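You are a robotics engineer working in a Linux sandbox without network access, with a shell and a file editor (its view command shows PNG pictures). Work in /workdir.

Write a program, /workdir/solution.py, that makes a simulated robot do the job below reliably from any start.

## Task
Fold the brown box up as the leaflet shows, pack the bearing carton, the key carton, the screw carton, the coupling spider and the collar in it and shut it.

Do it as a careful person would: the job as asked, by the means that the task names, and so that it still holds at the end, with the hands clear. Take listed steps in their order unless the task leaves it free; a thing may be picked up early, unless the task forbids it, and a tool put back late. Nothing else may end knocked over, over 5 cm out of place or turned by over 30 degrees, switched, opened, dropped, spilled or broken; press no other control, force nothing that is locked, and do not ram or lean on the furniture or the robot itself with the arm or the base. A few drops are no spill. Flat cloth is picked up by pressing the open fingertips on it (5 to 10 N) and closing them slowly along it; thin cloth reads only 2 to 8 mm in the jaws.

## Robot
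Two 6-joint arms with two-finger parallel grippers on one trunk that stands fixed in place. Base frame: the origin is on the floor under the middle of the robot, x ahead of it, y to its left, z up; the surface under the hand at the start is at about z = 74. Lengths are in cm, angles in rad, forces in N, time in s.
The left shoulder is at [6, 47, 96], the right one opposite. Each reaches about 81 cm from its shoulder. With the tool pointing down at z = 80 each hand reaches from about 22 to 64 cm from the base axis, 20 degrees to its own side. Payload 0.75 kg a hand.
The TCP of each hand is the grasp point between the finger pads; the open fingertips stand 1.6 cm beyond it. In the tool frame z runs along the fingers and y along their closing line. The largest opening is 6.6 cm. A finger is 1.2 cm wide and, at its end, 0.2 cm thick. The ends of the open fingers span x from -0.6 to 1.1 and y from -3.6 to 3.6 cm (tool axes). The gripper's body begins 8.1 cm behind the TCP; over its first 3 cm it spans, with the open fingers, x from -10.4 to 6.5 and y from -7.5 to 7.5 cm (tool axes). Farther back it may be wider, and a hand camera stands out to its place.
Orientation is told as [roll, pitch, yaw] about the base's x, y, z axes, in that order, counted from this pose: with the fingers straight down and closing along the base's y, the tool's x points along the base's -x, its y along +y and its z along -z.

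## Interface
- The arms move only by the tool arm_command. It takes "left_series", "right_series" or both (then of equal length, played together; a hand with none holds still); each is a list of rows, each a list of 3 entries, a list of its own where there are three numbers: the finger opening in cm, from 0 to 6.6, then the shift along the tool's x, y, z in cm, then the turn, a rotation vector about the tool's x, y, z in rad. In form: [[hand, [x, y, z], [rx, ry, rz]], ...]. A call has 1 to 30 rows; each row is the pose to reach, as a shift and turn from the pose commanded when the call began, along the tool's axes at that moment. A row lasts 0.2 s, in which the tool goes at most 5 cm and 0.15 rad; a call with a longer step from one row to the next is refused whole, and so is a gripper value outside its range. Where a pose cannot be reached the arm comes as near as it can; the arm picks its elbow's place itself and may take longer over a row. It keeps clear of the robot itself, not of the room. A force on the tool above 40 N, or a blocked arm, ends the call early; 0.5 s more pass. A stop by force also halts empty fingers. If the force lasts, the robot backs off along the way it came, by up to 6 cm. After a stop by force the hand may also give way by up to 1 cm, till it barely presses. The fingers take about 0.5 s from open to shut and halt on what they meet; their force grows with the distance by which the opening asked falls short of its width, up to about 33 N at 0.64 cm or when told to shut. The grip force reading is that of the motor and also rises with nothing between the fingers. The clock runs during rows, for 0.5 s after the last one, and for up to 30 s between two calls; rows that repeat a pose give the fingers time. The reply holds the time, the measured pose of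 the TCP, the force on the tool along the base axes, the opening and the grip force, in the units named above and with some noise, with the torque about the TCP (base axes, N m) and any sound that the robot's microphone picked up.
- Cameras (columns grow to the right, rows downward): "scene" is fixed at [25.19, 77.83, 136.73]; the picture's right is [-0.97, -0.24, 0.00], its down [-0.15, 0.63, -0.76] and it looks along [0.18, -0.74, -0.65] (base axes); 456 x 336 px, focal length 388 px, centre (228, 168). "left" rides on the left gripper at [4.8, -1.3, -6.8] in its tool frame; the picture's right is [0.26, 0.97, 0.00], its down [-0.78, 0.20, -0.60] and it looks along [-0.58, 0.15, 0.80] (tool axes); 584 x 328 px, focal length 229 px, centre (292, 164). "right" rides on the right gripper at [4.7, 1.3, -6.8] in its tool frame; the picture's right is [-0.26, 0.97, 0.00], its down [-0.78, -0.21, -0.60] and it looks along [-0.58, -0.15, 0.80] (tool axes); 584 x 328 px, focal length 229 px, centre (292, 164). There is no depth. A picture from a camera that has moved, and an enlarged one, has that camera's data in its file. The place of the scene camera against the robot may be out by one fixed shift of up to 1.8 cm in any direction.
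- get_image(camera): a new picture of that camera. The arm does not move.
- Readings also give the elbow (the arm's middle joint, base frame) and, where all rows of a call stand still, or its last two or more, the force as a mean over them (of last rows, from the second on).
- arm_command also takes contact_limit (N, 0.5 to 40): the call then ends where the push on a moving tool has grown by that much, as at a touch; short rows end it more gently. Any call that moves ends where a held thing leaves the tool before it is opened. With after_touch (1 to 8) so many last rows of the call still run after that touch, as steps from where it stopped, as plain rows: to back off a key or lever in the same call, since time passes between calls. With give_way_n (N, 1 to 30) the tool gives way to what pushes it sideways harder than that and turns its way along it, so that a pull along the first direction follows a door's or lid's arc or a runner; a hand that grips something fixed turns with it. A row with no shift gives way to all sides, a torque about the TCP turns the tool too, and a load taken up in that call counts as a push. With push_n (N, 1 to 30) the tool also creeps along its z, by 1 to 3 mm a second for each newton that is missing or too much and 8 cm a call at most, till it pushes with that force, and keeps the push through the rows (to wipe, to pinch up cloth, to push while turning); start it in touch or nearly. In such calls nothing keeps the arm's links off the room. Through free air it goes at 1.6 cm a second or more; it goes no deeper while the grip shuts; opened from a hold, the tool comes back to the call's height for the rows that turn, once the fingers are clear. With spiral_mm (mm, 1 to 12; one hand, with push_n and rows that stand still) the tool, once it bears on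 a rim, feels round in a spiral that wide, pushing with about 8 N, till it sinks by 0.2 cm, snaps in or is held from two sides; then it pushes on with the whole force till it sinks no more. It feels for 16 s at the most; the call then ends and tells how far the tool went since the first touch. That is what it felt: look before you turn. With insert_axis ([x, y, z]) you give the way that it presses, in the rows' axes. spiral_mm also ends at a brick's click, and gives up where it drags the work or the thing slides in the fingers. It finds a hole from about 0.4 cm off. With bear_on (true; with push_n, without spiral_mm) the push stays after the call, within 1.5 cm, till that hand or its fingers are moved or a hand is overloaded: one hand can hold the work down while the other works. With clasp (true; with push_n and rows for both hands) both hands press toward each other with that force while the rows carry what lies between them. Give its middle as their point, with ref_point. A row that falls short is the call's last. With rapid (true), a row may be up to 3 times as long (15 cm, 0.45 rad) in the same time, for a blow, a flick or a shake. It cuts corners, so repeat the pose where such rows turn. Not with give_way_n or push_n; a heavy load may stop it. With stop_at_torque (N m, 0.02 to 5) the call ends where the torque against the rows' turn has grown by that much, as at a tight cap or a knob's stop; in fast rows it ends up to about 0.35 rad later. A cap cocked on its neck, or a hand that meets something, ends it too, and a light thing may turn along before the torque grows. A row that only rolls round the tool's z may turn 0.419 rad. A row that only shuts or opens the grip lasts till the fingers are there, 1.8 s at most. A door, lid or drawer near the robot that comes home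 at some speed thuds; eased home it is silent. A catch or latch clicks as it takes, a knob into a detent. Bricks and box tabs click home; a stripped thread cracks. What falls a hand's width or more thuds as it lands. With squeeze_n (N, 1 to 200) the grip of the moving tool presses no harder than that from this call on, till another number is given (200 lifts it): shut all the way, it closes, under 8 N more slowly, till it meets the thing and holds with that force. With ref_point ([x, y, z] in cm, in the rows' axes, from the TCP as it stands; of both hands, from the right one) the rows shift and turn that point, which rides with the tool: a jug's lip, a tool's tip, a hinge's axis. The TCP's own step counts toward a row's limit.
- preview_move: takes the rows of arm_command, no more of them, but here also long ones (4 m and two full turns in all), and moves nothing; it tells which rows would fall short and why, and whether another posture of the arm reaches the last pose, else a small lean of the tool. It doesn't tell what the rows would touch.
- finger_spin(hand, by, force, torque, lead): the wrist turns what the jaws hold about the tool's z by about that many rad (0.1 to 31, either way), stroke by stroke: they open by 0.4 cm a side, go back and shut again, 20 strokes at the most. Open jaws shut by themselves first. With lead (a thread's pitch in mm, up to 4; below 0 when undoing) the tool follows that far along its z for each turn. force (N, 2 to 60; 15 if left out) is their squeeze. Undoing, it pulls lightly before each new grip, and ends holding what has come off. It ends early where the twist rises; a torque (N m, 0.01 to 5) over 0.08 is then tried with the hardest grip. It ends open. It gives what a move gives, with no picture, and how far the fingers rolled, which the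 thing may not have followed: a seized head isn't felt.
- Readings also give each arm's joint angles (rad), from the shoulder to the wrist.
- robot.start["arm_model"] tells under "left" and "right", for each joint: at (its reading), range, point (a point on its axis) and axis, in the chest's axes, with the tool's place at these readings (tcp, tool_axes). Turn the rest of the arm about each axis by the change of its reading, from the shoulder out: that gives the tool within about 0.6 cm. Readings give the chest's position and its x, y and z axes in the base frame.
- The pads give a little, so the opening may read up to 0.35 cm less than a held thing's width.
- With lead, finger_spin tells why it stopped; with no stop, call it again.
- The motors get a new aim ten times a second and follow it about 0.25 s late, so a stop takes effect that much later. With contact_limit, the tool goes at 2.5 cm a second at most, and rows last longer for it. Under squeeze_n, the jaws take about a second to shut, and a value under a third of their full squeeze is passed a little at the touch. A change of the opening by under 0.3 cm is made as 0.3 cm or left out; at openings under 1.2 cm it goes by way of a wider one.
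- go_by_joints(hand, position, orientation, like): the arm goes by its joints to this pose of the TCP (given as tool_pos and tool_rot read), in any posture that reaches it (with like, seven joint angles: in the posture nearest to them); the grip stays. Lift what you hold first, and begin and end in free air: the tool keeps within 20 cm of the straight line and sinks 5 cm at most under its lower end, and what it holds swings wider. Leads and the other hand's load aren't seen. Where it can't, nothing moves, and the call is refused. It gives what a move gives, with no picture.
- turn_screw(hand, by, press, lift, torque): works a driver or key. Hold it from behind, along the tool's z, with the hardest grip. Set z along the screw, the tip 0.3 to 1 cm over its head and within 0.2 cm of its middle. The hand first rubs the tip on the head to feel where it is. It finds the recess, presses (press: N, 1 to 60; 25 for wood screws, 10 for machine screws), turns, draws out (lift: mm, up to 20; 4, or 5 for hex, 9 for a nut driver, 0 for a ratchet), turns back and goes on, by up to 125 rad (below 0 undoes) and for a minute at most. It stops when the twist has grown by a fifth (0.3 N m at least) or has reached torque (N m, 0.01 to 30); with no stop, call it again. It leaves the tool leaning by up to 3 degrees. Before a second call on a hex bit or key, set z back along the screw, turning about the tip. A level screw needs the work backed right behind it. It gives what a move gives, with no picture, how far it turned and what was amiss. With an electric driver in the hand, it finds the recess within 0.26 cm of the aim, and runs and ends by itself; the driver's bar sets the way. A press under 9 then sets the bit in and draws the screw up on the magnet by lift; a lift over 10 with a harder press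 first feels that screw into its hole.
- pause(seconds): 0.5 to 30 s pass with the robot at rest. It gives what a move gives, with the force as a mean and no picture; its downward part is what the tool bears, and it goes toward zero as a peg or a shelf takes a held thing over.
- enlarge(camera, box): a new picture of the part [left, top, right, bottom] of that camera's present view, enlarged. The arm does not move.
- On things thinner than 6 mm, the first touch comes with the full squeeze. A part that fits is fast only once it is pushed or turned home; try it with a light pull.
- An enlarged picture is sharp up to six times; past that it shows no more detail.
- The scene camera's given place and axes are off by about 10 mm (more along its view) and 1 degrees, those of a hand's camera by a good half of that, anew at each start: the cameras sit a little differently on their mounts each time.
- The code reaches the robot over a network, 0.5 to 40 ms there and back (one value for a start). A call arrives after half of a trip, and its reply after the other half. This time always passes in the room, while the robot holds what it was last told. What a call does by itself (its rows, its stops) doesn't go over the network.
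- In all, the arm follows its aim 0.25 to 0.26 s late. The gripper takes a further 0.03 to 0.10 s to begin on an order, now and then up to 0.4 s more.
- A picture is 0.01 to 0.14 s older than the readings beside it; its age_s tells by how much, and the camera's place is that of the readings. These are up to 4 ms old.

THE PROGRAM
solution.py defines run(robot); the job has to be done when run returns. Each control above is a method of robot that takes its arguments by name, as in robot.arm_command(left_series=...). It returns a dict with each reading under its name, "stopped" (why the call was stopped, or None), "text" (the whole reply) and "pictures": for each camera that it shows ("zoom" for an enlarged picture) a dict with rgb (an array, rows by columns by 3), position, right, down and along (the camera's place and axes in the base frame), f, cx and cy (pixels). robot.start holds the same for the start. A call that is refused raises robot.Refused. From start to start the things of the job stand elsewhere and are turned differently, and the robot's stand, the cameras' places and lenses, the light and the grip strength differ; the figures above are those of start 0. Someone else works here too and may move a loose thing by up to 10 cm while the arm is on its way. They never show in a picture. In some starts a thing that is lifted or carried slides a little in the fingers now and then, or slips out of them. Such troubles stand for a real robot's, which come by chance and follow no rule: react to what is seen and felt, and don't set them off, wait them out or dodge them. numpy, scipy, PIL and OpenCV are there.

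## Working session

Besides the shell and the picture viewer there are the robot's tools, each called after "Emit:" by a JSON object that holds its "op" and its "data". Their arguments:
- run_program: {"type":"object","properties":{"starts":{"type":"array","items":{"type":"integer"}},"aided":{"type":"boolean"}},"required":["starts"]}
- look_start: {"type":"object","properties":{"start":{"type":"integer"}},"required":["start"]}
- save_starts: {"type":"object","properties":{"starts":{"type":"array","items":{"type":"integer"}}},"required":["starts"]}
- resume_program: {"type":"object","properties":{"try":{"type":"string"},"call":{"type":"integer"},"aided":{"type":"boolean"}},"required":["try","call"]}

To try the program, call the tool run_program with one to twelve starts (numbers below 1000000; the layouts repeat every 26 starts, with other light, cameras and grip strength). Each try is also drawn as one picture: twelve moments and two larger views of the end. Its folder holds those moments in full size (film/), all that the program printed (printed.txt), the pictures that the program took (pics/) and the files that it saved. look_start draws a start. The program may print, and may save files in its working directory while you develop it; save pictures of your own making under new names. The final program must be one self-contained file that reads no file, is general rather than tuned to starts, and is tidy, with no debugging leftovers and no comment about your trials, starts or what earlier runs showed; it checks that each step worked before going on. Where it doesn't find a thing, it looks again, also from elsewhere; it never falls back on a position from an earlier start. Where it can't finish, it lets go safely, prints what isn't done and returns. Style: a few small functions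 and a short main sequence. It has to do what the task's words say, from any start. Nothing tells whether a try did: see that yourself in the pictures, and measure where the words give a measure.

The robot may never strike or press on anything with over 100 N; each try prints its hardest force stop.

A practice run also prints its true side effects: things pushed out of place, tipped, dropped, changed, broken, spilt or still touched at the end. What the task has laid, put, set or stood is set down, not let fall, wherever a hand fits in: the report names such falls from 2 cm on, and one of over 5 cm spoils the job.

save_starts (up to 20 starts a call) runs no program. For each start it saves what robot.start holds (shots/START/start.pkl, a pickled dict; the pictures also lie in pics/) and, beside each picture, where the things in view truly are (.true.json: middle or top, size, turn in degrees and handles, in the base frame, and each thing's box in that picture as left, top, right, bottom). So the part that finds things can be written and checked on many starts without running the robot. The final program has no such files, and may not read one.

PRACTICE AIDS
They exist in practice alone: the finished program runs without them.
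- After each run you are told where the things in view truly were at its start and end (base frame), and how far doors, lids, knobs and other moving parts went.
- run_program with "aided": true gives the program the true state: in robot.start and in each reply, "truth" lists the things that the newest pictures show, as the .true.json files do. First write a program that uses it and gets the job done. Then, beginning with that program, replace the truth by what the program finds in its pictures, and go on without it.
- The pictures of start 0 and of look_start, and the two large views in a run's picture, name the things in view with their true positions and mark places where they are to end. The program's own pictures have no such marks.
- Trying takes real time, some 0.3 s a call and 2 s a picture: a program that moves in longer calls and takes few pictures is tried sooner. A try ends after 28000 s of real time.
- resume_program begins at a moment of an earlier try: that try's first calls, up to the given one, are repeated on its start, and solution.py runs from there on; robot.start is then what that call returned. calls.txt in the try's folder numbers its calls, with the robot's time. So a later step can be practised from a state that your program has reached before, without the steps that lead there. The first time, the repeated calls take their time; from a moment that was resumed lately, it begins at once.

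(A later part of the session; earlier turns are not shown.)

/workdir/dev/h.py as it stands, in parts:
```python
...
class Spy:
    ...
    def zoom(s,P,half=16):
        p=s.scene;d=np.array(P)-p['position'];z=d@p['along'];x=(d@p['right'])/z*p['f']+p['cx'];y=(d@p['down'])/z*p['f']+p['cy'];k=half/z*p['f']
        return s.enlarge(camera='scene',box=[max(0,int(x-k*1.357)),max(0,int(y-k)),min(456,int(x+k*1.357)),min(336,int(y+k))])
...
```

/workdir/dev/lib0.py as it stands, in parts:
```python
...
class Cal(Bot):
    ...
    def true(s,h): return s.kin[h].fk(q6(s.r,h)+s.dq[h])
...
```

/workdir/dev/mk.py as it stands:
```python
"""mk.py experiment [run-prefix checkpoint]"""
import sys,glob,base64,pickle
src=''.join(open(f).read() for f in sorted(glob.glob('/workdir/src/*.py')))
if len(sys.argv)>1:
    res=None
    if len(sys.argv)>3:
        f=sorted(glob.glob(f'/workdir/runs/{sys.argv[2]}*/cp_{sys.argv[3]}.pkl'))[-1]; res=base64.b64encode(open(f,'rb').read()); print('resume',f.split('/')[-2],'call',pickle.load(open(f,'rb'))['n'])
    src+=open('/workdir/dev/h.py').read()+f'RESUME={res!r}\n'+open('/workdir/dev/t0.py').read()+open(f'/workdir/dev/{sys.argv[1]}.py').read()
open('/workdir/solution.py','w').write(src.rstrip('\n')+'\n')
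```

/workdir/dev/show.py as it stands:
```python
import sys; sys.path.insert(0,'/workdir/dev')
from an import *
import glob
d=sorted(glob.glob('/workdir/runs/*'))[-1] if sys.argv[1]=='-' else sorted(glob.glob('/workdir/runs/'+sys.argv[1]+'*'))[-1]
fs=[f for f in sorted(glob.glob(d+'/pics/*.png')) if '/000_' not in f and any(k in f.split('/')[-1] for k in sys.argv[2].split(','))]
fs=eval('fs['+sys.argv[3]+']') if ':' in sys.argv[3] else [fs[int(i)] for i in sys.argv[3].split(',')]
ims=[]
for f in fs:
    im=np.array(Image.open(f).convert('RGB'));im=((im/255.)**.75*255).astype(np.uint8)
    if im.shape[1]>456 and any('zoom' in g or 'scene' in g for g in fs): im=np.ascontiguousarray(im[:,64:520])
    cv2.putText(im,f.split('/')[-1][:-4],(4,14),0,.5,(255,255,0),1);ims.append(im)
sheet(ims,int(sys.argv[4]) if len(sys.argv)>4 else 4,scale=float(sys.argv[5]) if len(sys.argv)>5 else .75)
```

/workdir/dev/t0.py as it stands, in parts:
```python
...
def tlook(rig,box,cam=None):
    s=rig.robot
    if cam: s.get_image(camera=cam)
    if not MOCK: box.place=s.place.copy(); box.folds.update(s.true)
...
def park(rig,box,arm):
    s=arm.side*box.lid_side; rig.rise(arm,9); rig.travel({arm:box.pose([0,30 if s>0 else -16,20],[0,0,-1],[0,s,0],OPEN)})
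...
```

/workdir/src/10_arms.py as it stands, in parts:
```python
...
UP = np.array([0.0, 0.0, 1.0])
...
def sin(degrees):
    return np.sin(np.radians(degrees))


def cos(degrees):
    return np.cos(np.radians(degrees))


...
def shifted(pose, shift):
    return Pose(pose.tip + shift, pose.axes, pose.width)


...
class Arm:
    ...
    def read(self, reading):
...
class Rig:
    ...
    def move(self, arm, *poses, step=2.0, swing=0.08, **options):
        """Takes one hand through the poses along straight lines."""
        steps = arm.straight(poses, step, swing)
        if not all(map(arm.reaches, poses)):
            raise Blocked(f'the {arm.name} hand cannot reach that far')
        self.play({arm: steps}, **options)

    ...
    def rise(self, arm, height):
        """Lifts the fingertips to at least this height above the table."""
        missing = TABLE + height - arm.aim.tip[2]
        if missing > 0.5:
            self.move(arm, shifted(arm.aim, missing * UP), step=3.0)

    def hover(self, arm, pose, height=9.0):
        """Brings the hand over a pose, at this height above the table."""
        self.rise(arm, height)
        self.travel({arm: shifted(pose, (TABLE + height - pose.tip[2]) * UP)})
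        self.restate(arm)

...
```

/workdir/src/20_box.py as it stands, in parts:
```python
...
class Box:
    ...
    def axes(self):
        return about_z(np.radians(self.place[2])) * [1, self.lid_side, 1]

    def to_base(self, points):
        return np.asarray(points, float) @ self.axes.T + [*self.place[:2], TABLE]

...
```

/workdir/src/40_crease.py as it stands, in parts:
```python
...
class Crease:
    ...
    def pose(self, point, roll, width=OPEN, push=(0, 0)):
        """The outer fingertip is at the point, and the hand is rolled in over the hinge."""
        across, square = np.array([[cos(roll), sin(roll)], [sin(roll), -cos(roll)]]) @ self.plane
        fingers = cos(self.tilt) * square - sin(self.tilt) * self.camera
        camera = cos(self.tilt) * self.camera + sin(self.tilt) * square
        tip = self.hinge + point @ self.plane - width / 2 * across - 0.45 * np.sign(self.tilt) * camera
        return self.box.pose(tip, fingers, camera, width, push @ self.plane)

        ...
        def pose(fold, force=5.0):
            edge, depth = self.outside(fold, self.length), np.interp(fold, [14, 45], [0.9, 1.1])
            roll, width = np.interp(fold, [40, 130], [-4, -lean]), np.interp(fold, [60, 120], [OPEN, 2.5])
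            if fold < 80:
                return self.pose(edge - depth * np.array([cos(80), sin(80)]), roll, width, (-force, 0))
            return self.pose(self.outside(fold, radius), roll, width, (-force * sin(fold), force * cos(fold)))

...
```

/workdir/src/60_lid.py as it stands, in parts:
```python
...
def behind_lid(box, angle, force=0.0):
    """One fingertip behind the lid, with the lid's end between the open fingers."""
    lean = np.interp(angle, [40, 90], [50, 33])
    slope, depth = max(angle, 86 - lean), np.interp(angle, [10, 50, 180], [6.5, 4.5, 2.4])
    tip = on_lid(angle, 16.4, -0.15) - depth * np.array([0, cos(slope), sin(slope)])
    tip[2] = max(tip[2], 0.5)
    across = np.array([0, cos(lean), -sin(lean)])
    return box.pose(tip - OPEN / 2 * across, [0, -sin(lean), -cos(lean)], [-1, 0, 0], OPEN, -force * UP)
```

View /workdir/view/a.png

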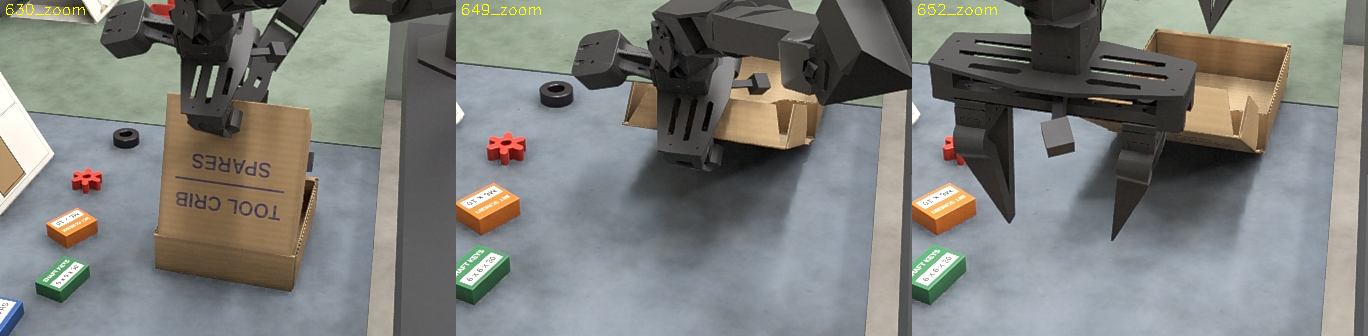

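```bash
cd /workdir && python - <<'E'
s=open('src/60_lid.py').read()
s=s.replace("[10, 50, 180], [6.5, 4.5, 2.4]","[10, 50, 100, 150], [6.5, 4.5, 2.0, 3.5]")
open('src/60_lid.py','w').write(s)
E
cat >> dev/t2.py <<'E'
def s_up2(rig,box,back,front):
    spy=rig.robot
    park(rig,box,back); tlook(rig,box)
    g=box.pose([-8.15,-3.5,3.2],[0,sin(38),-cos(38)],[0,1,0],3)
    rig.hover(front,g); rig.move(front,g,g._replace(width=0),wait=4); rig.move(front,g._replace(width=0,push=-6*UP))
    p=behind_lid(box,8); q=shifted(p,box.axes@[0,8,0])
    rig.hover(back,q,16); tlook(rig,box,'scene'); rig.move(back,q,p)
    for a in [14,*range(20,131,10)]:
        rig.move(back,behind_lid(box,a),step=1)
        if a in(80,): tlook(rig,box,'scene'); print(spy.true['back wall'],spy.true['lid'],spy.fresh&{'lid','back wall'})
    spy.zoom(box.to_base([0,0,8]),20); tlook(rig,box,'scene'); print(spy.fresh)
def s_lid(rig,box,back,front):
    spy=rig.robot
    rig.move(back,behind_lid(box,137),step=1)
    g=front.aim._replace(width=3); rig.move(front,shifted(g,0),wait=3); rig.move(front,shifted(g,-4*g.axes[:,2]),shifted(g,box.axes@[0,-18,6]))
    for a in range(140,181,5): rig.move(back,behind_lid(box,a),step=1)
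    rig.move(back,behind_lid(box,180,6)); spy.pause(seconds=12);  spy.zoom(box.to_base([0,0,4]),16); print(spy.true)
    rig.rise(back,12); park(rig,box,back); spy.zoom(box.to_base([0,0,4]),16); print(spy.true)
E
python dev/mk.py t2 064 up;python dev/mock.py 17 | grep "^call\|FAIL\|Error"
```

```text
resume 064_start17 call 532
```

Emit:
{"op": "resume_program", "data": {"try": "064_start17", "call": 532, "aided": true}}

```text
start 17: the program ran to its end; ended at 1168 s after 43 calls; force stops 0; side effects: none; picture: runs/066_start17/film.png
truly, at the start (base frame, cm): brown box middle [34.8, 2.0, 74.1], turned 2.0 degrees; bearing carton middle [59.6, 17.3, 74.9], turned -93.0 degrees; brown box inside top [34.8, 2.2, 74.3], turned 2.0 degrees; key carton middle [54.4, 9.2, 74.9], turned -106.0 degrees; screw carton middle [57.0, -0.6, 75.0], turned 59.0 degrees; coupling spider middle [59.1, -12.1, 74.8], turned 162.0 degrees; collar middle [57.5, -25.2, 74.8], turned -1.0 degrees; brown box inner wall middle [35.5, -14.5, 74.1], turned to 0.0 degrees (shut 90.0, open 0.0); brown box wall top middle [35.4, -11.8, 74.1], turned to -0.0 degrees (shut 90.0, open 0.0); brown box front wall middle [35.2, -9.0, 74.1], turned to -0.0 degrees (shut 90.0, open 0.0); brown box left front ear middle [24.7, -9.7, 74.1], turned to -0.0 degrees (shut 90.0, open 0.0); brown box lid middle [33.8, 23.6, 74.1], turned to 0.0 degrees (shut 90.0, open 0.0); brown box back wall middle [34.3, 13.1, 74.1], turned to -0.0 degrees (shut 90.0, open 0.0); brown box right front ear middle [45.8, -8.7, 74.1], turned to -0.0 degrees (shut 90.0, open 0.0); brown box right lid wing middle [43.4, 24.4, 74.1], turned to 0.0 degrees (shut 90.0, open 0.0); brown box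 right back ear middle [44.8, 13.5, 74.1], turned to 0.0 degrees (shut 90.0, open 0.0)
truly, at the end (base frame, cm): brown box middle [32.9, 5.1, 74.1], turned -11.0 degrees; bearing carton middle [59.6, 17.3, 74.9], turned -93.0 degrees; brown box inside top [33.0, 5.3, 74.3], turned -11.0 degrees; key carton middle [54.5, 9.2, 74.9], turned -106.0 degrees; screw carton middle [57.0, -0.6, 75.0], turned 59.0 degrees; coupling spider middle [59.1, -12.1, 74.8], turned 162.0 degrees; collar middle [57.5, -25.2, 74.8], turned -1.0 degrees; brown box lid flap middle [35.3, 17.4, 93.0], turned to 103.2 degrees (shut 90.0, open 0.0); brown box lid middle [35.5, 18.4, 85.2], turned to 45.4 degrees (shut 90.0, open 0.0); brown box right lid wing middle [42.8, 15.1, 85.7], turned to 88.1 degrees (shut 90.0, open 0.0); brown box left lid wing middle [27.6, 18.1, 85.7], turned to 90.0 degrees (shut 90.0, open 0.0); yellow hex key middle [30.5, 41.5, 80.0], turned -90.0 degrees; brown box back wall middle [35.0, 15.5, 75.6], turned to 37.5 degrees (shut 90.0, open 0.0); brown box right back ear middle [39.9, 12.3, 76.6], turned to 87.9 degrees (shut 90.0, open 0.0); brown box left back ear middle [29.2, 14.4, 76.6], turned to 88.4 degrees (shut 90.0, open 0.0); brown box wall top middle [31.3, -3.1, 79.0], turned to 90.2 degrees (shut 90.0, open 0.0)
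truly, parts that move: brown box inner wall turns from 90 (shut) to 0 (open) degrees: 0 at the start, 0 to 89.2 on the way, 88.9 at the end; brown box wall top turns from 90 (shut) to 0 (open) degrees: -0 at the start, -0 to 90.2 on the way, 90.2 at the end; brown box front wall turns from 90 (shut) to 0 (open) degrees: -0 at the start, -0 to 89.4 on the way, 89.4 at the end; brown box left front ear turns from 90 (shut) to 0 (open) degrees: -0 at the start, -0 to -0 on the way, -0 at the end; brown box lid turns from 90 (shut) to 0 (open) degrees: 0 at the start, -3.2 to 92.2 on the way, 45.4 at the end; brown box back wall turns from 90 (shut) to 0 (open) degrees: -0 at the start, -0 to 90.5 on the way, 37.5 at the end; brown box right front ear turns from 90 (shut) to 0 (open) degrees: -0 at the start, -0 to 89.6 on the way, 89.6 at the end; brown box right lid wing turns from 90 (shut) to 0 (open) degrees: 0 at the start, 0 to 88.2 on the way, 88.1 at the end
```

```bash
cd /workdir && ./o "" 330; python dev/show.py - zoom : 3 1
```

```text
536 s_up2 r e[0.1 0.1 0.2] F[-0 -1 2] w0.20 g25 @36.0 -4.6 -1.8
537 s_up2 r e[0.1 0.2 0.2] F[-2 -3 13] w0.20 g25 
541 s_up2 l e[0.0 -0.0 0.0] F[-4 2 2] w6.61 g0 
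542 s_up2 l e[0.3 0.0 0.0] F[4 -1 -5] w6.61 g0 
543 s_up2 l e[0.2 0.0 0.2] F[5 -1 -4] w6.61 g0 bw=20
544 s_up2 l e[0.0 0.1 0.0] F[-1 2 -4] w6.61 g0 lid=0 bw=28
545 s_up2 l e[0.0 0.1 0.0] F[-0 1 -5] w6.61 g0 lid=2 bw=37
546 s_up2 l e[-0.0 0.2 -0.1] F[-1 1 -5] w6.61 g0 lid=4 bw=45
547 s_up2 l e[0.1 0.2 -0.2] F[-1 1 -5] w6.61 g0 lid=6 bw=53
548 s_up2 l e[0.0 0.3 -0.2] F[-5 4 -1] w6.61 g0 lid=8 bw=62
549 s_up2 l e[0.0 0.4 -0.3] F[-5 5 -1] w6.61 g0 bw=72
72.1 8.5 {'back wall', 'lid'}
551 s_up2 l e[0.1 0.4 -0.2] F[-5 6 -1] w6.61 g0 bw=83
552 s_up2 l e[0.1 0.2 -0.3] F[-6 7 -2] w6.61 g0 bw=90
553 s_up2 l e[0.2 0.2 -0.2] F[-6 7 0] w6.61 g0 lid=19
554 s_up2 l e[0.2 0.3 -0.2] F[-6 7 1] w6.61 g0 lid=29
555 s_up2 l e[0.2 0.3 -0.1] F[-5 7 0] w6.61 g0 lid=39
{'inner wall', 'far wing', 'far side', 'back wall', 'near wing', 'near back ear', 'far front ear', 'near side', 'floor', 'lid'}
CHECKPOINT up2 557
558 s_lid l e[0.1 0.3 -0.1] F[-4 9 2] w6.58 g0 lid=46
559 s_lid r e[-0.1 0.1 -0.1] F[-0 1 0] w2.97 g0 
560 s_lid r e[0.3 0.1 0.3] F[4 2 -3] w2.97 g0 @36.1 -4.9 -1.4
561 s_lid l e[0.1 0.2 -0.2] F[-5 9 0] w6.61 g0 lid=49
562 s_lid l e[0.1 0.2 -0.1] F[-5 8 1] w6.61 g0 lid=54
563 s_lid l e[0.1 0.2 -0.1] F[-5 7 1] w6.58 g0 lid=59
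564 s_lid l e[0.1 0.2 -0.2] F[-6 8 1] w6.58 g0 lid=64
565 s_lid l e[0.1 0.2 -0.1] F[-7 9 2] w6.61 g0 lid=70
566 s_lid l e[0.1 0.2 -0.1] F[-6 9 1] w6.58 g0 lid=75
567 s_lid l e[0.1 0.1 -0.1] F[-5 6 2] w6.61 g0 lid=80
568 s_lid l e[0.1 0.1 -0.1] F[-3 7 2] w6.58 g0 lid=85
569 s_lid l e[0.1 0.0 0.1] F[-2 2 3] w6.58 g0 lid=90
570 s_lid l e[0.1 0.1 -0.4] F[-2 1 8] w6.52 g0 lid=92
{'inner wall': 88.9, 'wall top': 90.2, 'front wall': 89.4, 'near front ear': 89.6, 'lid': 92.2, 'back wall': 90.5, 'far front ear': 89.6, 'far wing': 88.1, 'far back ear': 90.0, 'flap': 102.7, 'near wing': 90.0, 'far side': 89.5, 'near side': 89.7, 'near back ear': 90.0}
{'inner wall': 88.9, 'wall top': 90.2, 'front wall': 89.4, 'near front ear': 89.6, 'lid': 45.4, 'back wall': 37.5, 'far front ear': 89.6, 'far wing': 88.1, 'far back ear': 87.9, 'flap': 103.2, 'near wing': 90.0, 'far side': 89.5, 'near side': 89.7, 'near back ear': 88.4}
CHECKPOINT lid 575
```

View /workdir/view/a.png

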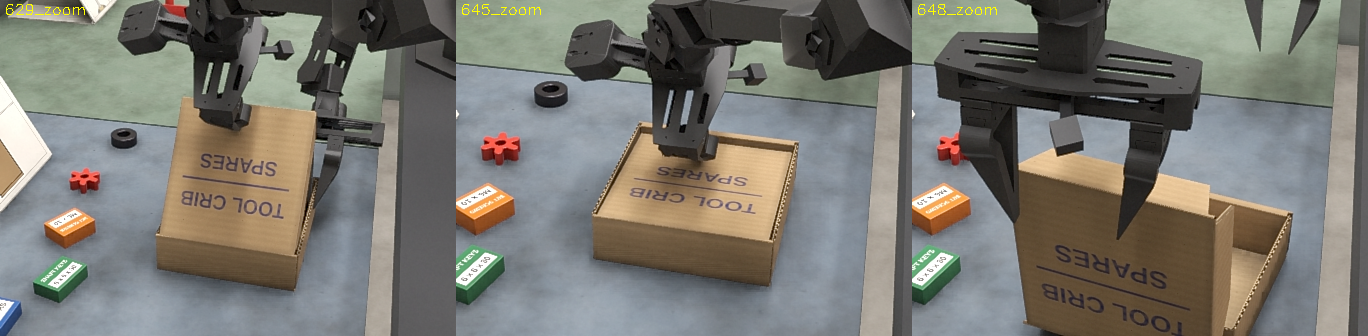

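```bash
cd /workdir; ls; ls src dev; wc -l src/*.py dev/*.py
```

```text
dev
o
pics
runs
shots
solution.py
src
start0
view
dev:
an.py
cl.py
e1.py
e2.py
e3.py
e4.py
e5.py
e6.py
e7.py
e8.py
e9.py
geo.py
h.py
kin.py
lay.py
lib0.py
mk.py
mock.py
show.py
t0.py
t1.py
t2.py
t3.py

src:
10_arms.py
20_box.py
35_hold.py
40_crease.py
50_walls.py
60_lid.py
  266 src/10_arms.py
   70 src/20_box.py
   55 src/35_hold.py
   90 src/40_crease.py
   82 src/50_walls.py
   32 src/60_lid.py
   68 dev/an.py
   16 dev/cl.py
   17 dev/e1.py
   15 dev/e2.py
   12 dev/e3.py
   21 dev/e4.py
   28 dev/e5.py
   27 dev/e6.py
   44 dev/e7.py
   24 dev/e8.py
   50 dev/e9.py
   58 dev/geo.py
   65 dev/h.py
   16 dev/kin.py
   24 dev/lay.py
  205 dev/lib0.py
    9 dev/mk.py
   37 dev/mock.py
   12 dev/show.py
   24 dev/t0.py
   28 dev/t1.py
  188 dev/t2.py
   19 dev/t3.py
 1602 total
```

```bash
cd /workdir; cat src/10_arms.py src/20_box.py
```

```text
"""Folds a roll-end mailer from its flat blank, packs five parts in it and shuts it.

Lengths are in cm and forces in N. Joint angles are in rad; folds and leans are in degrees.
"""
import re
from collections import namedtuple

import cv2
import numpy as np
from scipy import ndimage
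from scipy.optimize import least_squares
from scipy.spatial import cKDTree
from scipy.spatial.transform import Rotation

TABLE = 74.0
OPEN = 6.6
UP = np.array([0.0, 0.0, 1.0])
NO_PUSH = np.zeros(3)


class Failed(Exception):
    """A step did not work."""


class Blocked(Failed):
    """A move was stopped or cannot be reached."""


def sin(degrees):
    return np.sin(np.radians(degrees))


def cos(degrees):
    return np.cos(np.radians(degrees))


def bearing(vector):
    return np.degrees(np.arctan2(vector[1], vector[0]))


def unit(vector):
    return np.asarray(vector, float) / np.linalg.norm(vector)


def turn(vector):
    return cv2.Rodrigues(np.asarray(vector, float))[0]


def turn_vector(matrix):
    return Rotation.from_matrix(matrix).as_rotvec()


def about_y(angle):
    return turn([0, angle, 0])


def about_z(angle):
    return turn([0, 0, angle])


# ---------------------------------------------------------------------------------------- arms

UPPER_ARM, ELBOW_BEND, FOREARM, HAND = 30.585, 0.196, 30.0, 19.97
FINGERTIP = np.array([0.35, 0.0, 1.6])
JOINT_MIN = np.array([-3.05, -1.81, 0.27, -2.95, 0.1, -3.0])
JOINT_MAX = np.array([3.05, 1.19, 3.1, 2.95, 2.1, 3.0])
JOINT_SAG = np.array([0, 18.5, 8.7, 0, 0, 0]) / 1000
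JOINT_FRICTION = np.array([3, 10.5, 6.5, 2, 2, 4.5]) / 1000
JOINT_STIFFNESS = np.array([130, 200, 210, 45, 100, 30]) * 100.0

# The point between the fingertips, the tool's axes, the opening and the force to exert.
Pose = namedtuple('Pose', 'tip axes width push', defaults=[NO_PUSH])


def shifted(pose, shift):
    return Pose(pose.tip + shift, pose.axes, pose.width)


def lowest(pose):
    """The height of the lowest corner of the fingertips."""
    return pose.tip[2] - np.abs(pose.axes[2, :2]) @ [0.45, pose.width / 2]


class Arm:
    """Kinematics of one arm, its calibration and what it was last told."""

    def __init__(self, name, reading):
        self.name = name
        self.side = 1 if name == 'left' else -1
        self.shoulder = np.array([6.0, 47.0 * self.side, 96.0])
        self.offsets = np.zeros(6)
        self.mount = np.zeros(6)
        self.trim = 0.0
        self.read(reading)
        self.take_stock()

    def read(self, reading):
        self.posture = list(reading[self.name + '_joint angles'])
        self.width = reading[self.name + '_width']
        self.grip = reading[self.name + '_finger_force']
        self.force = np.array(reading[self.name + '_ft_force'])
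        self.torque = np.array(reading[self.name + '_wrist_torque'])
        axes = Rotation.from_euler('xyz', reading[self.name + '_tool_rot']).as_matrix()
        tcp, axes = np.array(reading[self.name + '_tool_pos']), axes * [-1, 1, -1]
        self.reported = tcp, axes
        self.encoders = self.joints(Pose(tcp + axes @ FINGERTIP, axes, self.width))

    def take_stock(self):
        """Goes on from the measured pose, as the robot does at the start and after a stop."""
        self.told = self.reported
        self.aim = self.pose()
        self.slack = np.zeros(6)

    def chain(self, q):
        """The TCP, the tool's axes, and a point and an axis for each joint."""
        waist = about_z(q[0])
        fore = waist @ about_y(q[1] + q[2])
        rolled = fore @ about_z(q[3])
        axes = rolled @ about_y(q[4]) @ about_z(q[5])
        elbow = self.shoulder + UPPER_ARM * (waist @ about_y(q[1] + ELBOW_BEND))[:, 2]
        wrist = elbow + FOREARM * fore[:, 2]
        points = np.array([self.shoulder, self.shoulder, elbow, wrist, wrist, wrist])
        lines = np.array([UP, waist[:, 1], waist[:, 1], fore[:, 2], rolled[:, 1], axes[:, 2]])
        return wrist + HAND * axes[:, 2], axes, points, lines

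    def pose_at(self, q, width):
        tcp, axes = self.chain(q)[:2]
        return Pose(tcp + axes @ FINGERTIP, axes, width)

    def pose(self):
        return shifted(self.pose_at(self.encoders + self.offsets, self.width), -self.trim * UP)

    def joints(self, pose):
        wrist = pose.tip - pose.axes @ (FINGERTIP + HAND * UP) - self.shoulder
        span = (wrist @ wrist - UPPER_ARM ** 2 - FOREARM ** 2) / (2 * UPPER_ARM * FOREARM)
        elbow = np.arccos(np.clip(span, -1, 1))
        lift = (np.arctan2(np.hypot(*wrist[:2]), wrist[2])
                - np.arctan2(FOREARM * np.sin(elbow), UPPER_ARM + FOREARM * np.cos(elbow)))
        waist = np.arctan2(wrist[1], wrist[0])
        rest = (about_z(waist) @ about_y(lift + elbow)).T @ pose.axes
        return np.array([waist, lift - ELBOW_BEND, elbow + ELBOW_BEND,
                         np.arctan2(rest[1, 2], rest[0, 2]), np.arccos(np.clip(rest[2, 2], -1, 1)),
                         np.arctan2(rest[2, 1], -rest[2, 0])])

    def reaches(self, pose, margin=0.0):
        q = self.joints(pose) - self.offsets
        bent = q[2] + self.offsets[2] > JOINT_MIN[2]
        return bent and (q > JOINT_MIN + margin).all() and (q < JOINT_MAX - margin).all()

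    def straight(self, poses, step, swing):
        """Small steps along straight lines through the poses."""
        steps, a = [], self.aim
        for b in poses:
            twist = turn_vector(a.axes.T @ b.axes)
            count = int(max(np.linalg.norm(b.tip - a.tip) / step, np.linalg.norm(twist) / swing,
                            np.linalg.norm(b.push - a.push) / 4)) + 1
            for t in np.arange(1, count + 1) / count:
                steps.append(Pose(a.tip + t * (b.tip - a.tip), a.axes @ turn(t * twist),
                                  a.width + t * (b.width - a.width), a.push + t * (b.push - a.push)))
            a = b
        return steps

    def by_joints(self, pose):
        """Small steps to the pose along a straight line of the joint angles."""
        a, b = self.joints(self.aim), self.joints(pose)
        count = int(max(np.abs(b - a).max() / 0.1, np.linalg.norm(pose.tip - self.aim.tip) / 3)) + 1
        return [self.pose_at(a + t * (b - a), pose.width) for t in np.arange(1, count + 1) / count]

    def orders(self, steps):
        """What to tell the robot for these steps, allowing for offsets, friction and give."""
        orders, (tcp, axes), before = [], self.told, self.joints(self.aim)
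        for pose in steps:
            q = self.joints(pose)
            self.slack = np.clip(self.slack + (q - before) / 0.004, -1, 1)
            points, lines = self.chain(q)[2:]
            give = np.cross(lines, pose.tip - points) @ pose.push / JOINT_STIFFNESS
            goal = self.chain(q - self.offsets - JOINT_SAG + JOINT_FRICTION * self.slack + give)
            goal = goal[0] + self.trim * UP, goal[1]
            shift, twist = goal[0] - tcp, turn_vector(axes.T @ goal[1])
            count = int(max(np.linalg.norm(shift) / 4.9, np.linalg.norm(twist) / 0.148)) + 1
            orders += [(tcp + t * shift, axes @ turn(t * twist), float(np.clip(pose.width, 0, OPEN)))
                       for t in np.arange(1, count + 1) / count]
            tcp, axes, before, self.aim = goal[0], goal[1], q, pose
        return orders

    def rows(self, orders):
        tcp, axes = self.told
        self.told = orders[-1][:2]
        return [[width, (axes.T @ (p - tcp)).tolist(), turn_vector(axes.T @ r).tolist()]
                for p, r, width in orders]


class Rig:
    """Both arms, moved by poses of their fingertips."""

    def __init__(self, robot):
        self.robot = robot
        self.arms = [Arm(name, robot.start) for name in ('left', 'right')]
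        self.heard = ''

    def take(self, reading):
        for arm in self.arms:
            arm.read(reading)
        self.heard += reading['text']

    def play(self, paths, wait=1, **options):
        self.heard = ''
        orders = {arm: arm.orders(steps) for arm, steps in paths.items()}
        count, done = max(map(len, orders.values())) + wait, 0
        for series in orders.values():
            series += series[-1:] * (count - len(series))
        while done < count:
            rows = {arm.name + '_series': arm.rows(series[done:done + 30])
                    for arm, series in orders.items()}
            reply = self.robot.arm_command(**rows, **options)
            self.take(reply)
            let_slip = re.search(r'row (\d+).*left the tool', reply['text'])
            if let_slip and len(paths) == 1:
                arm, = paths
                arm.told = arm.reported
                done += max(int(let_slip[1]) - 1, 1)
            elif reply['stopped'] or 'out of reach' in reply['text']:
                for arm in paths:
                    arm.take_stock()
                raise Blocked(reply['stopped'] or 'a pose was out of reach')
            else:
                done += 30

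    def move(self, arm, *poses, step=2.0, swing=0.08, **options):
        """Takes one hand through the poses along straight lines."""
        steps = arm.straight(poses, step, swing)
        if not all(map(arm.reaches, poses)):
            raise Blocked(f'the {arm.name} hand cannot reach that far')
        self.play({arm: steps}, **options)

    def travel(self, goals):
        """Takes the hands through free air."""
        if not all(arm.reaches(pose) for arm, pose in goals.items()):
            raise Blocked('a hand cannot reach that far')
        self.play({arm: arm.by_joints(pose) for arm, pose in goals.items()})

    def restate(self, arm):
        """Tells the present pose outright, since the robot's sum of many small rows drifts."""
        tcp, axes = arm.told
        angles = Rotation.from_matrix(axes * [-1, 1, -1]).as_euler('xyz')
        self.take(self.robot.go_by_joints(hand=arm.name, position=tcp.tolist(),
                                          orientation=angles.tolist(), like=arm.posture))

    def rise(self, arm, height):
        """Lifts the fingertips to at least this height above the table."""
        missing = TABLE + height - arm.aim.tip[2]
        if missing > 0.5:
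            self.move(arm, shifted(arm.aim, missing * UP), step=3.0)

    def hover(self, arm, pose, height=9.0):
        """Brings the hand over a pose, at this height above the table."""
        self.rise(arm, height)
        self.travel({arm: shifted(pose, (TABLE + height - pose.tip[2]) * UP)})
        self.restate(arm)

    def land(self, arm, pose):
        """Sets a fingertip down gently and learns from the touch how high the hand truly is."""
        self.move(arm, shifted(pose, 1.2 * UP), wait=0)
        self.move(arm, shifted(pose, 0), pose._replace(push=-8 * UP), step=0.41)
        arm.trim += np.clip(lowest(arm.pose()) - lowest(pose), -0.5, 0.5)


# ----------------------------------------------------------------------------------------- box

CARD = 0.3
Panel = namedtuple('Panel', 'parent pivot axis outline')


def both_halves(half):
    return half + [(-u, v) for u, v in half[::-1]]


def cutting_plan():
    """The flat blank. u runs away from the robot, v from the floor's middle toward the lid."""
    plan = {
        'floor': Panel(None, (0, 0), (0, 0), both_halves([(8.18, -8.65), (8.18, 8.65)])),
        'front wall': Panel('floor', (0, -8.65), (-1, 0), both_halves([(8.3, -13.46), (8.3, -8.65)])),
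        'wall top': Panel('front wall', (0, -13.46), (-1, 0),
                          both_halves([(7.93, -14.12), (7.93, -13.46)])),
        'inner wall': Panel('wall top', (0, -14.12), (-1, 0), both_halves(
            [(2.72, -18.5), (2.95, -18.8), (6.0, -18.8), (6.27, -18.5), (7.56, -18.5), (7.93, -14.12)])),
        'back wall': Panel('floor', (0, 8.65), (1, 0), both_halves([(8.18, 8.65), (8.18, 13.45)])),
        'lid': Panel('back wall', (0, 13.45), (1, 0), both_halves([(7.82, 13.45), (7.82, 29.75)])),
        'flap': Panel('lid', (0, 29.75), (1, 0), both_halves([(7.3, 29.75), (6.1, 33.72)])),
    }
    paired = {
        'side': ('floor', (8.15, 0), (0, -1), [(8.15, -8.32), (13, -8.32), (13, 8.32), (8.15, 8.32)]),
        'front ear': ('{} side', (0, -8.32), (-1, 0),
                      [(8.54, -8.32), (8.54, -14.13), (11.8, -14.13), (12.8, -12.13), (12.8, -8.32)]),
        'back ear': ('{} side', (0, 8.32), (1, 0),
                     [(12.8, 8.32), (12.8, 11.88), (11.8, 13.85), (8.55, 13.85), (8.55, 8.32)]),
        'wing': ('lid', (7.7, 0), (0, -1), [(7.7, 14.08), (8.6, 14.3), (9.25, 14.7), (10.18, 15.66),
                                            (10.97, 16.9), (11.8, 18.47), (11.8, 27.55), (7.7, 29.1)]),
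    }
    for where, s in (('far', 1), ('near', -1)):
        for name, (parent, pivot, axis, outline) in paired.items():
            plan[f'{where} {name}'] = Panel(parent.format(where), (s * pivot[0], pivot[1]),
                                            (axis[0], s * axis[1]), [(s * u, v) for u, v in outline[::s]])
    return plan


PANELS = cutting_plan()


class Box:
    """Where the box lies and how far each panel is folded.

    The lid may point to either side; v is mirrored with it, so one plan serves for both.
    """

    def __init__(self, place, lid_side):
        self.place = np.array(place, float)
        self.lid_side = lid_side
        self.folds = dict.fromkeys(PANELS, 0.0)

    @property
    def axes(self):
        return about_z(np.radians(self.place[2])) * [1, self.lid_side, 1]

    def to_base(self, points):
        return np.asarray(points, float) @ self.axes.T + [*self.place[:2], TABLE]

    def from_base(self, points):
        return (points - self.to_base([0, 0, 0])) @ self.axes

    def pose(self, tip, fingers, camera, width, push=NO_PUSH):
        """A pose given in the box's axes: where the fingers point, and the camera's side."""
        z = self.axes @ unit(fingers)
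        y = unit(np.cross(z, self.axes @ camera))
        return Pose(self.to_base(tip), np.c_[np.cross(y, z), y, z], width, self.axes @ push)
```

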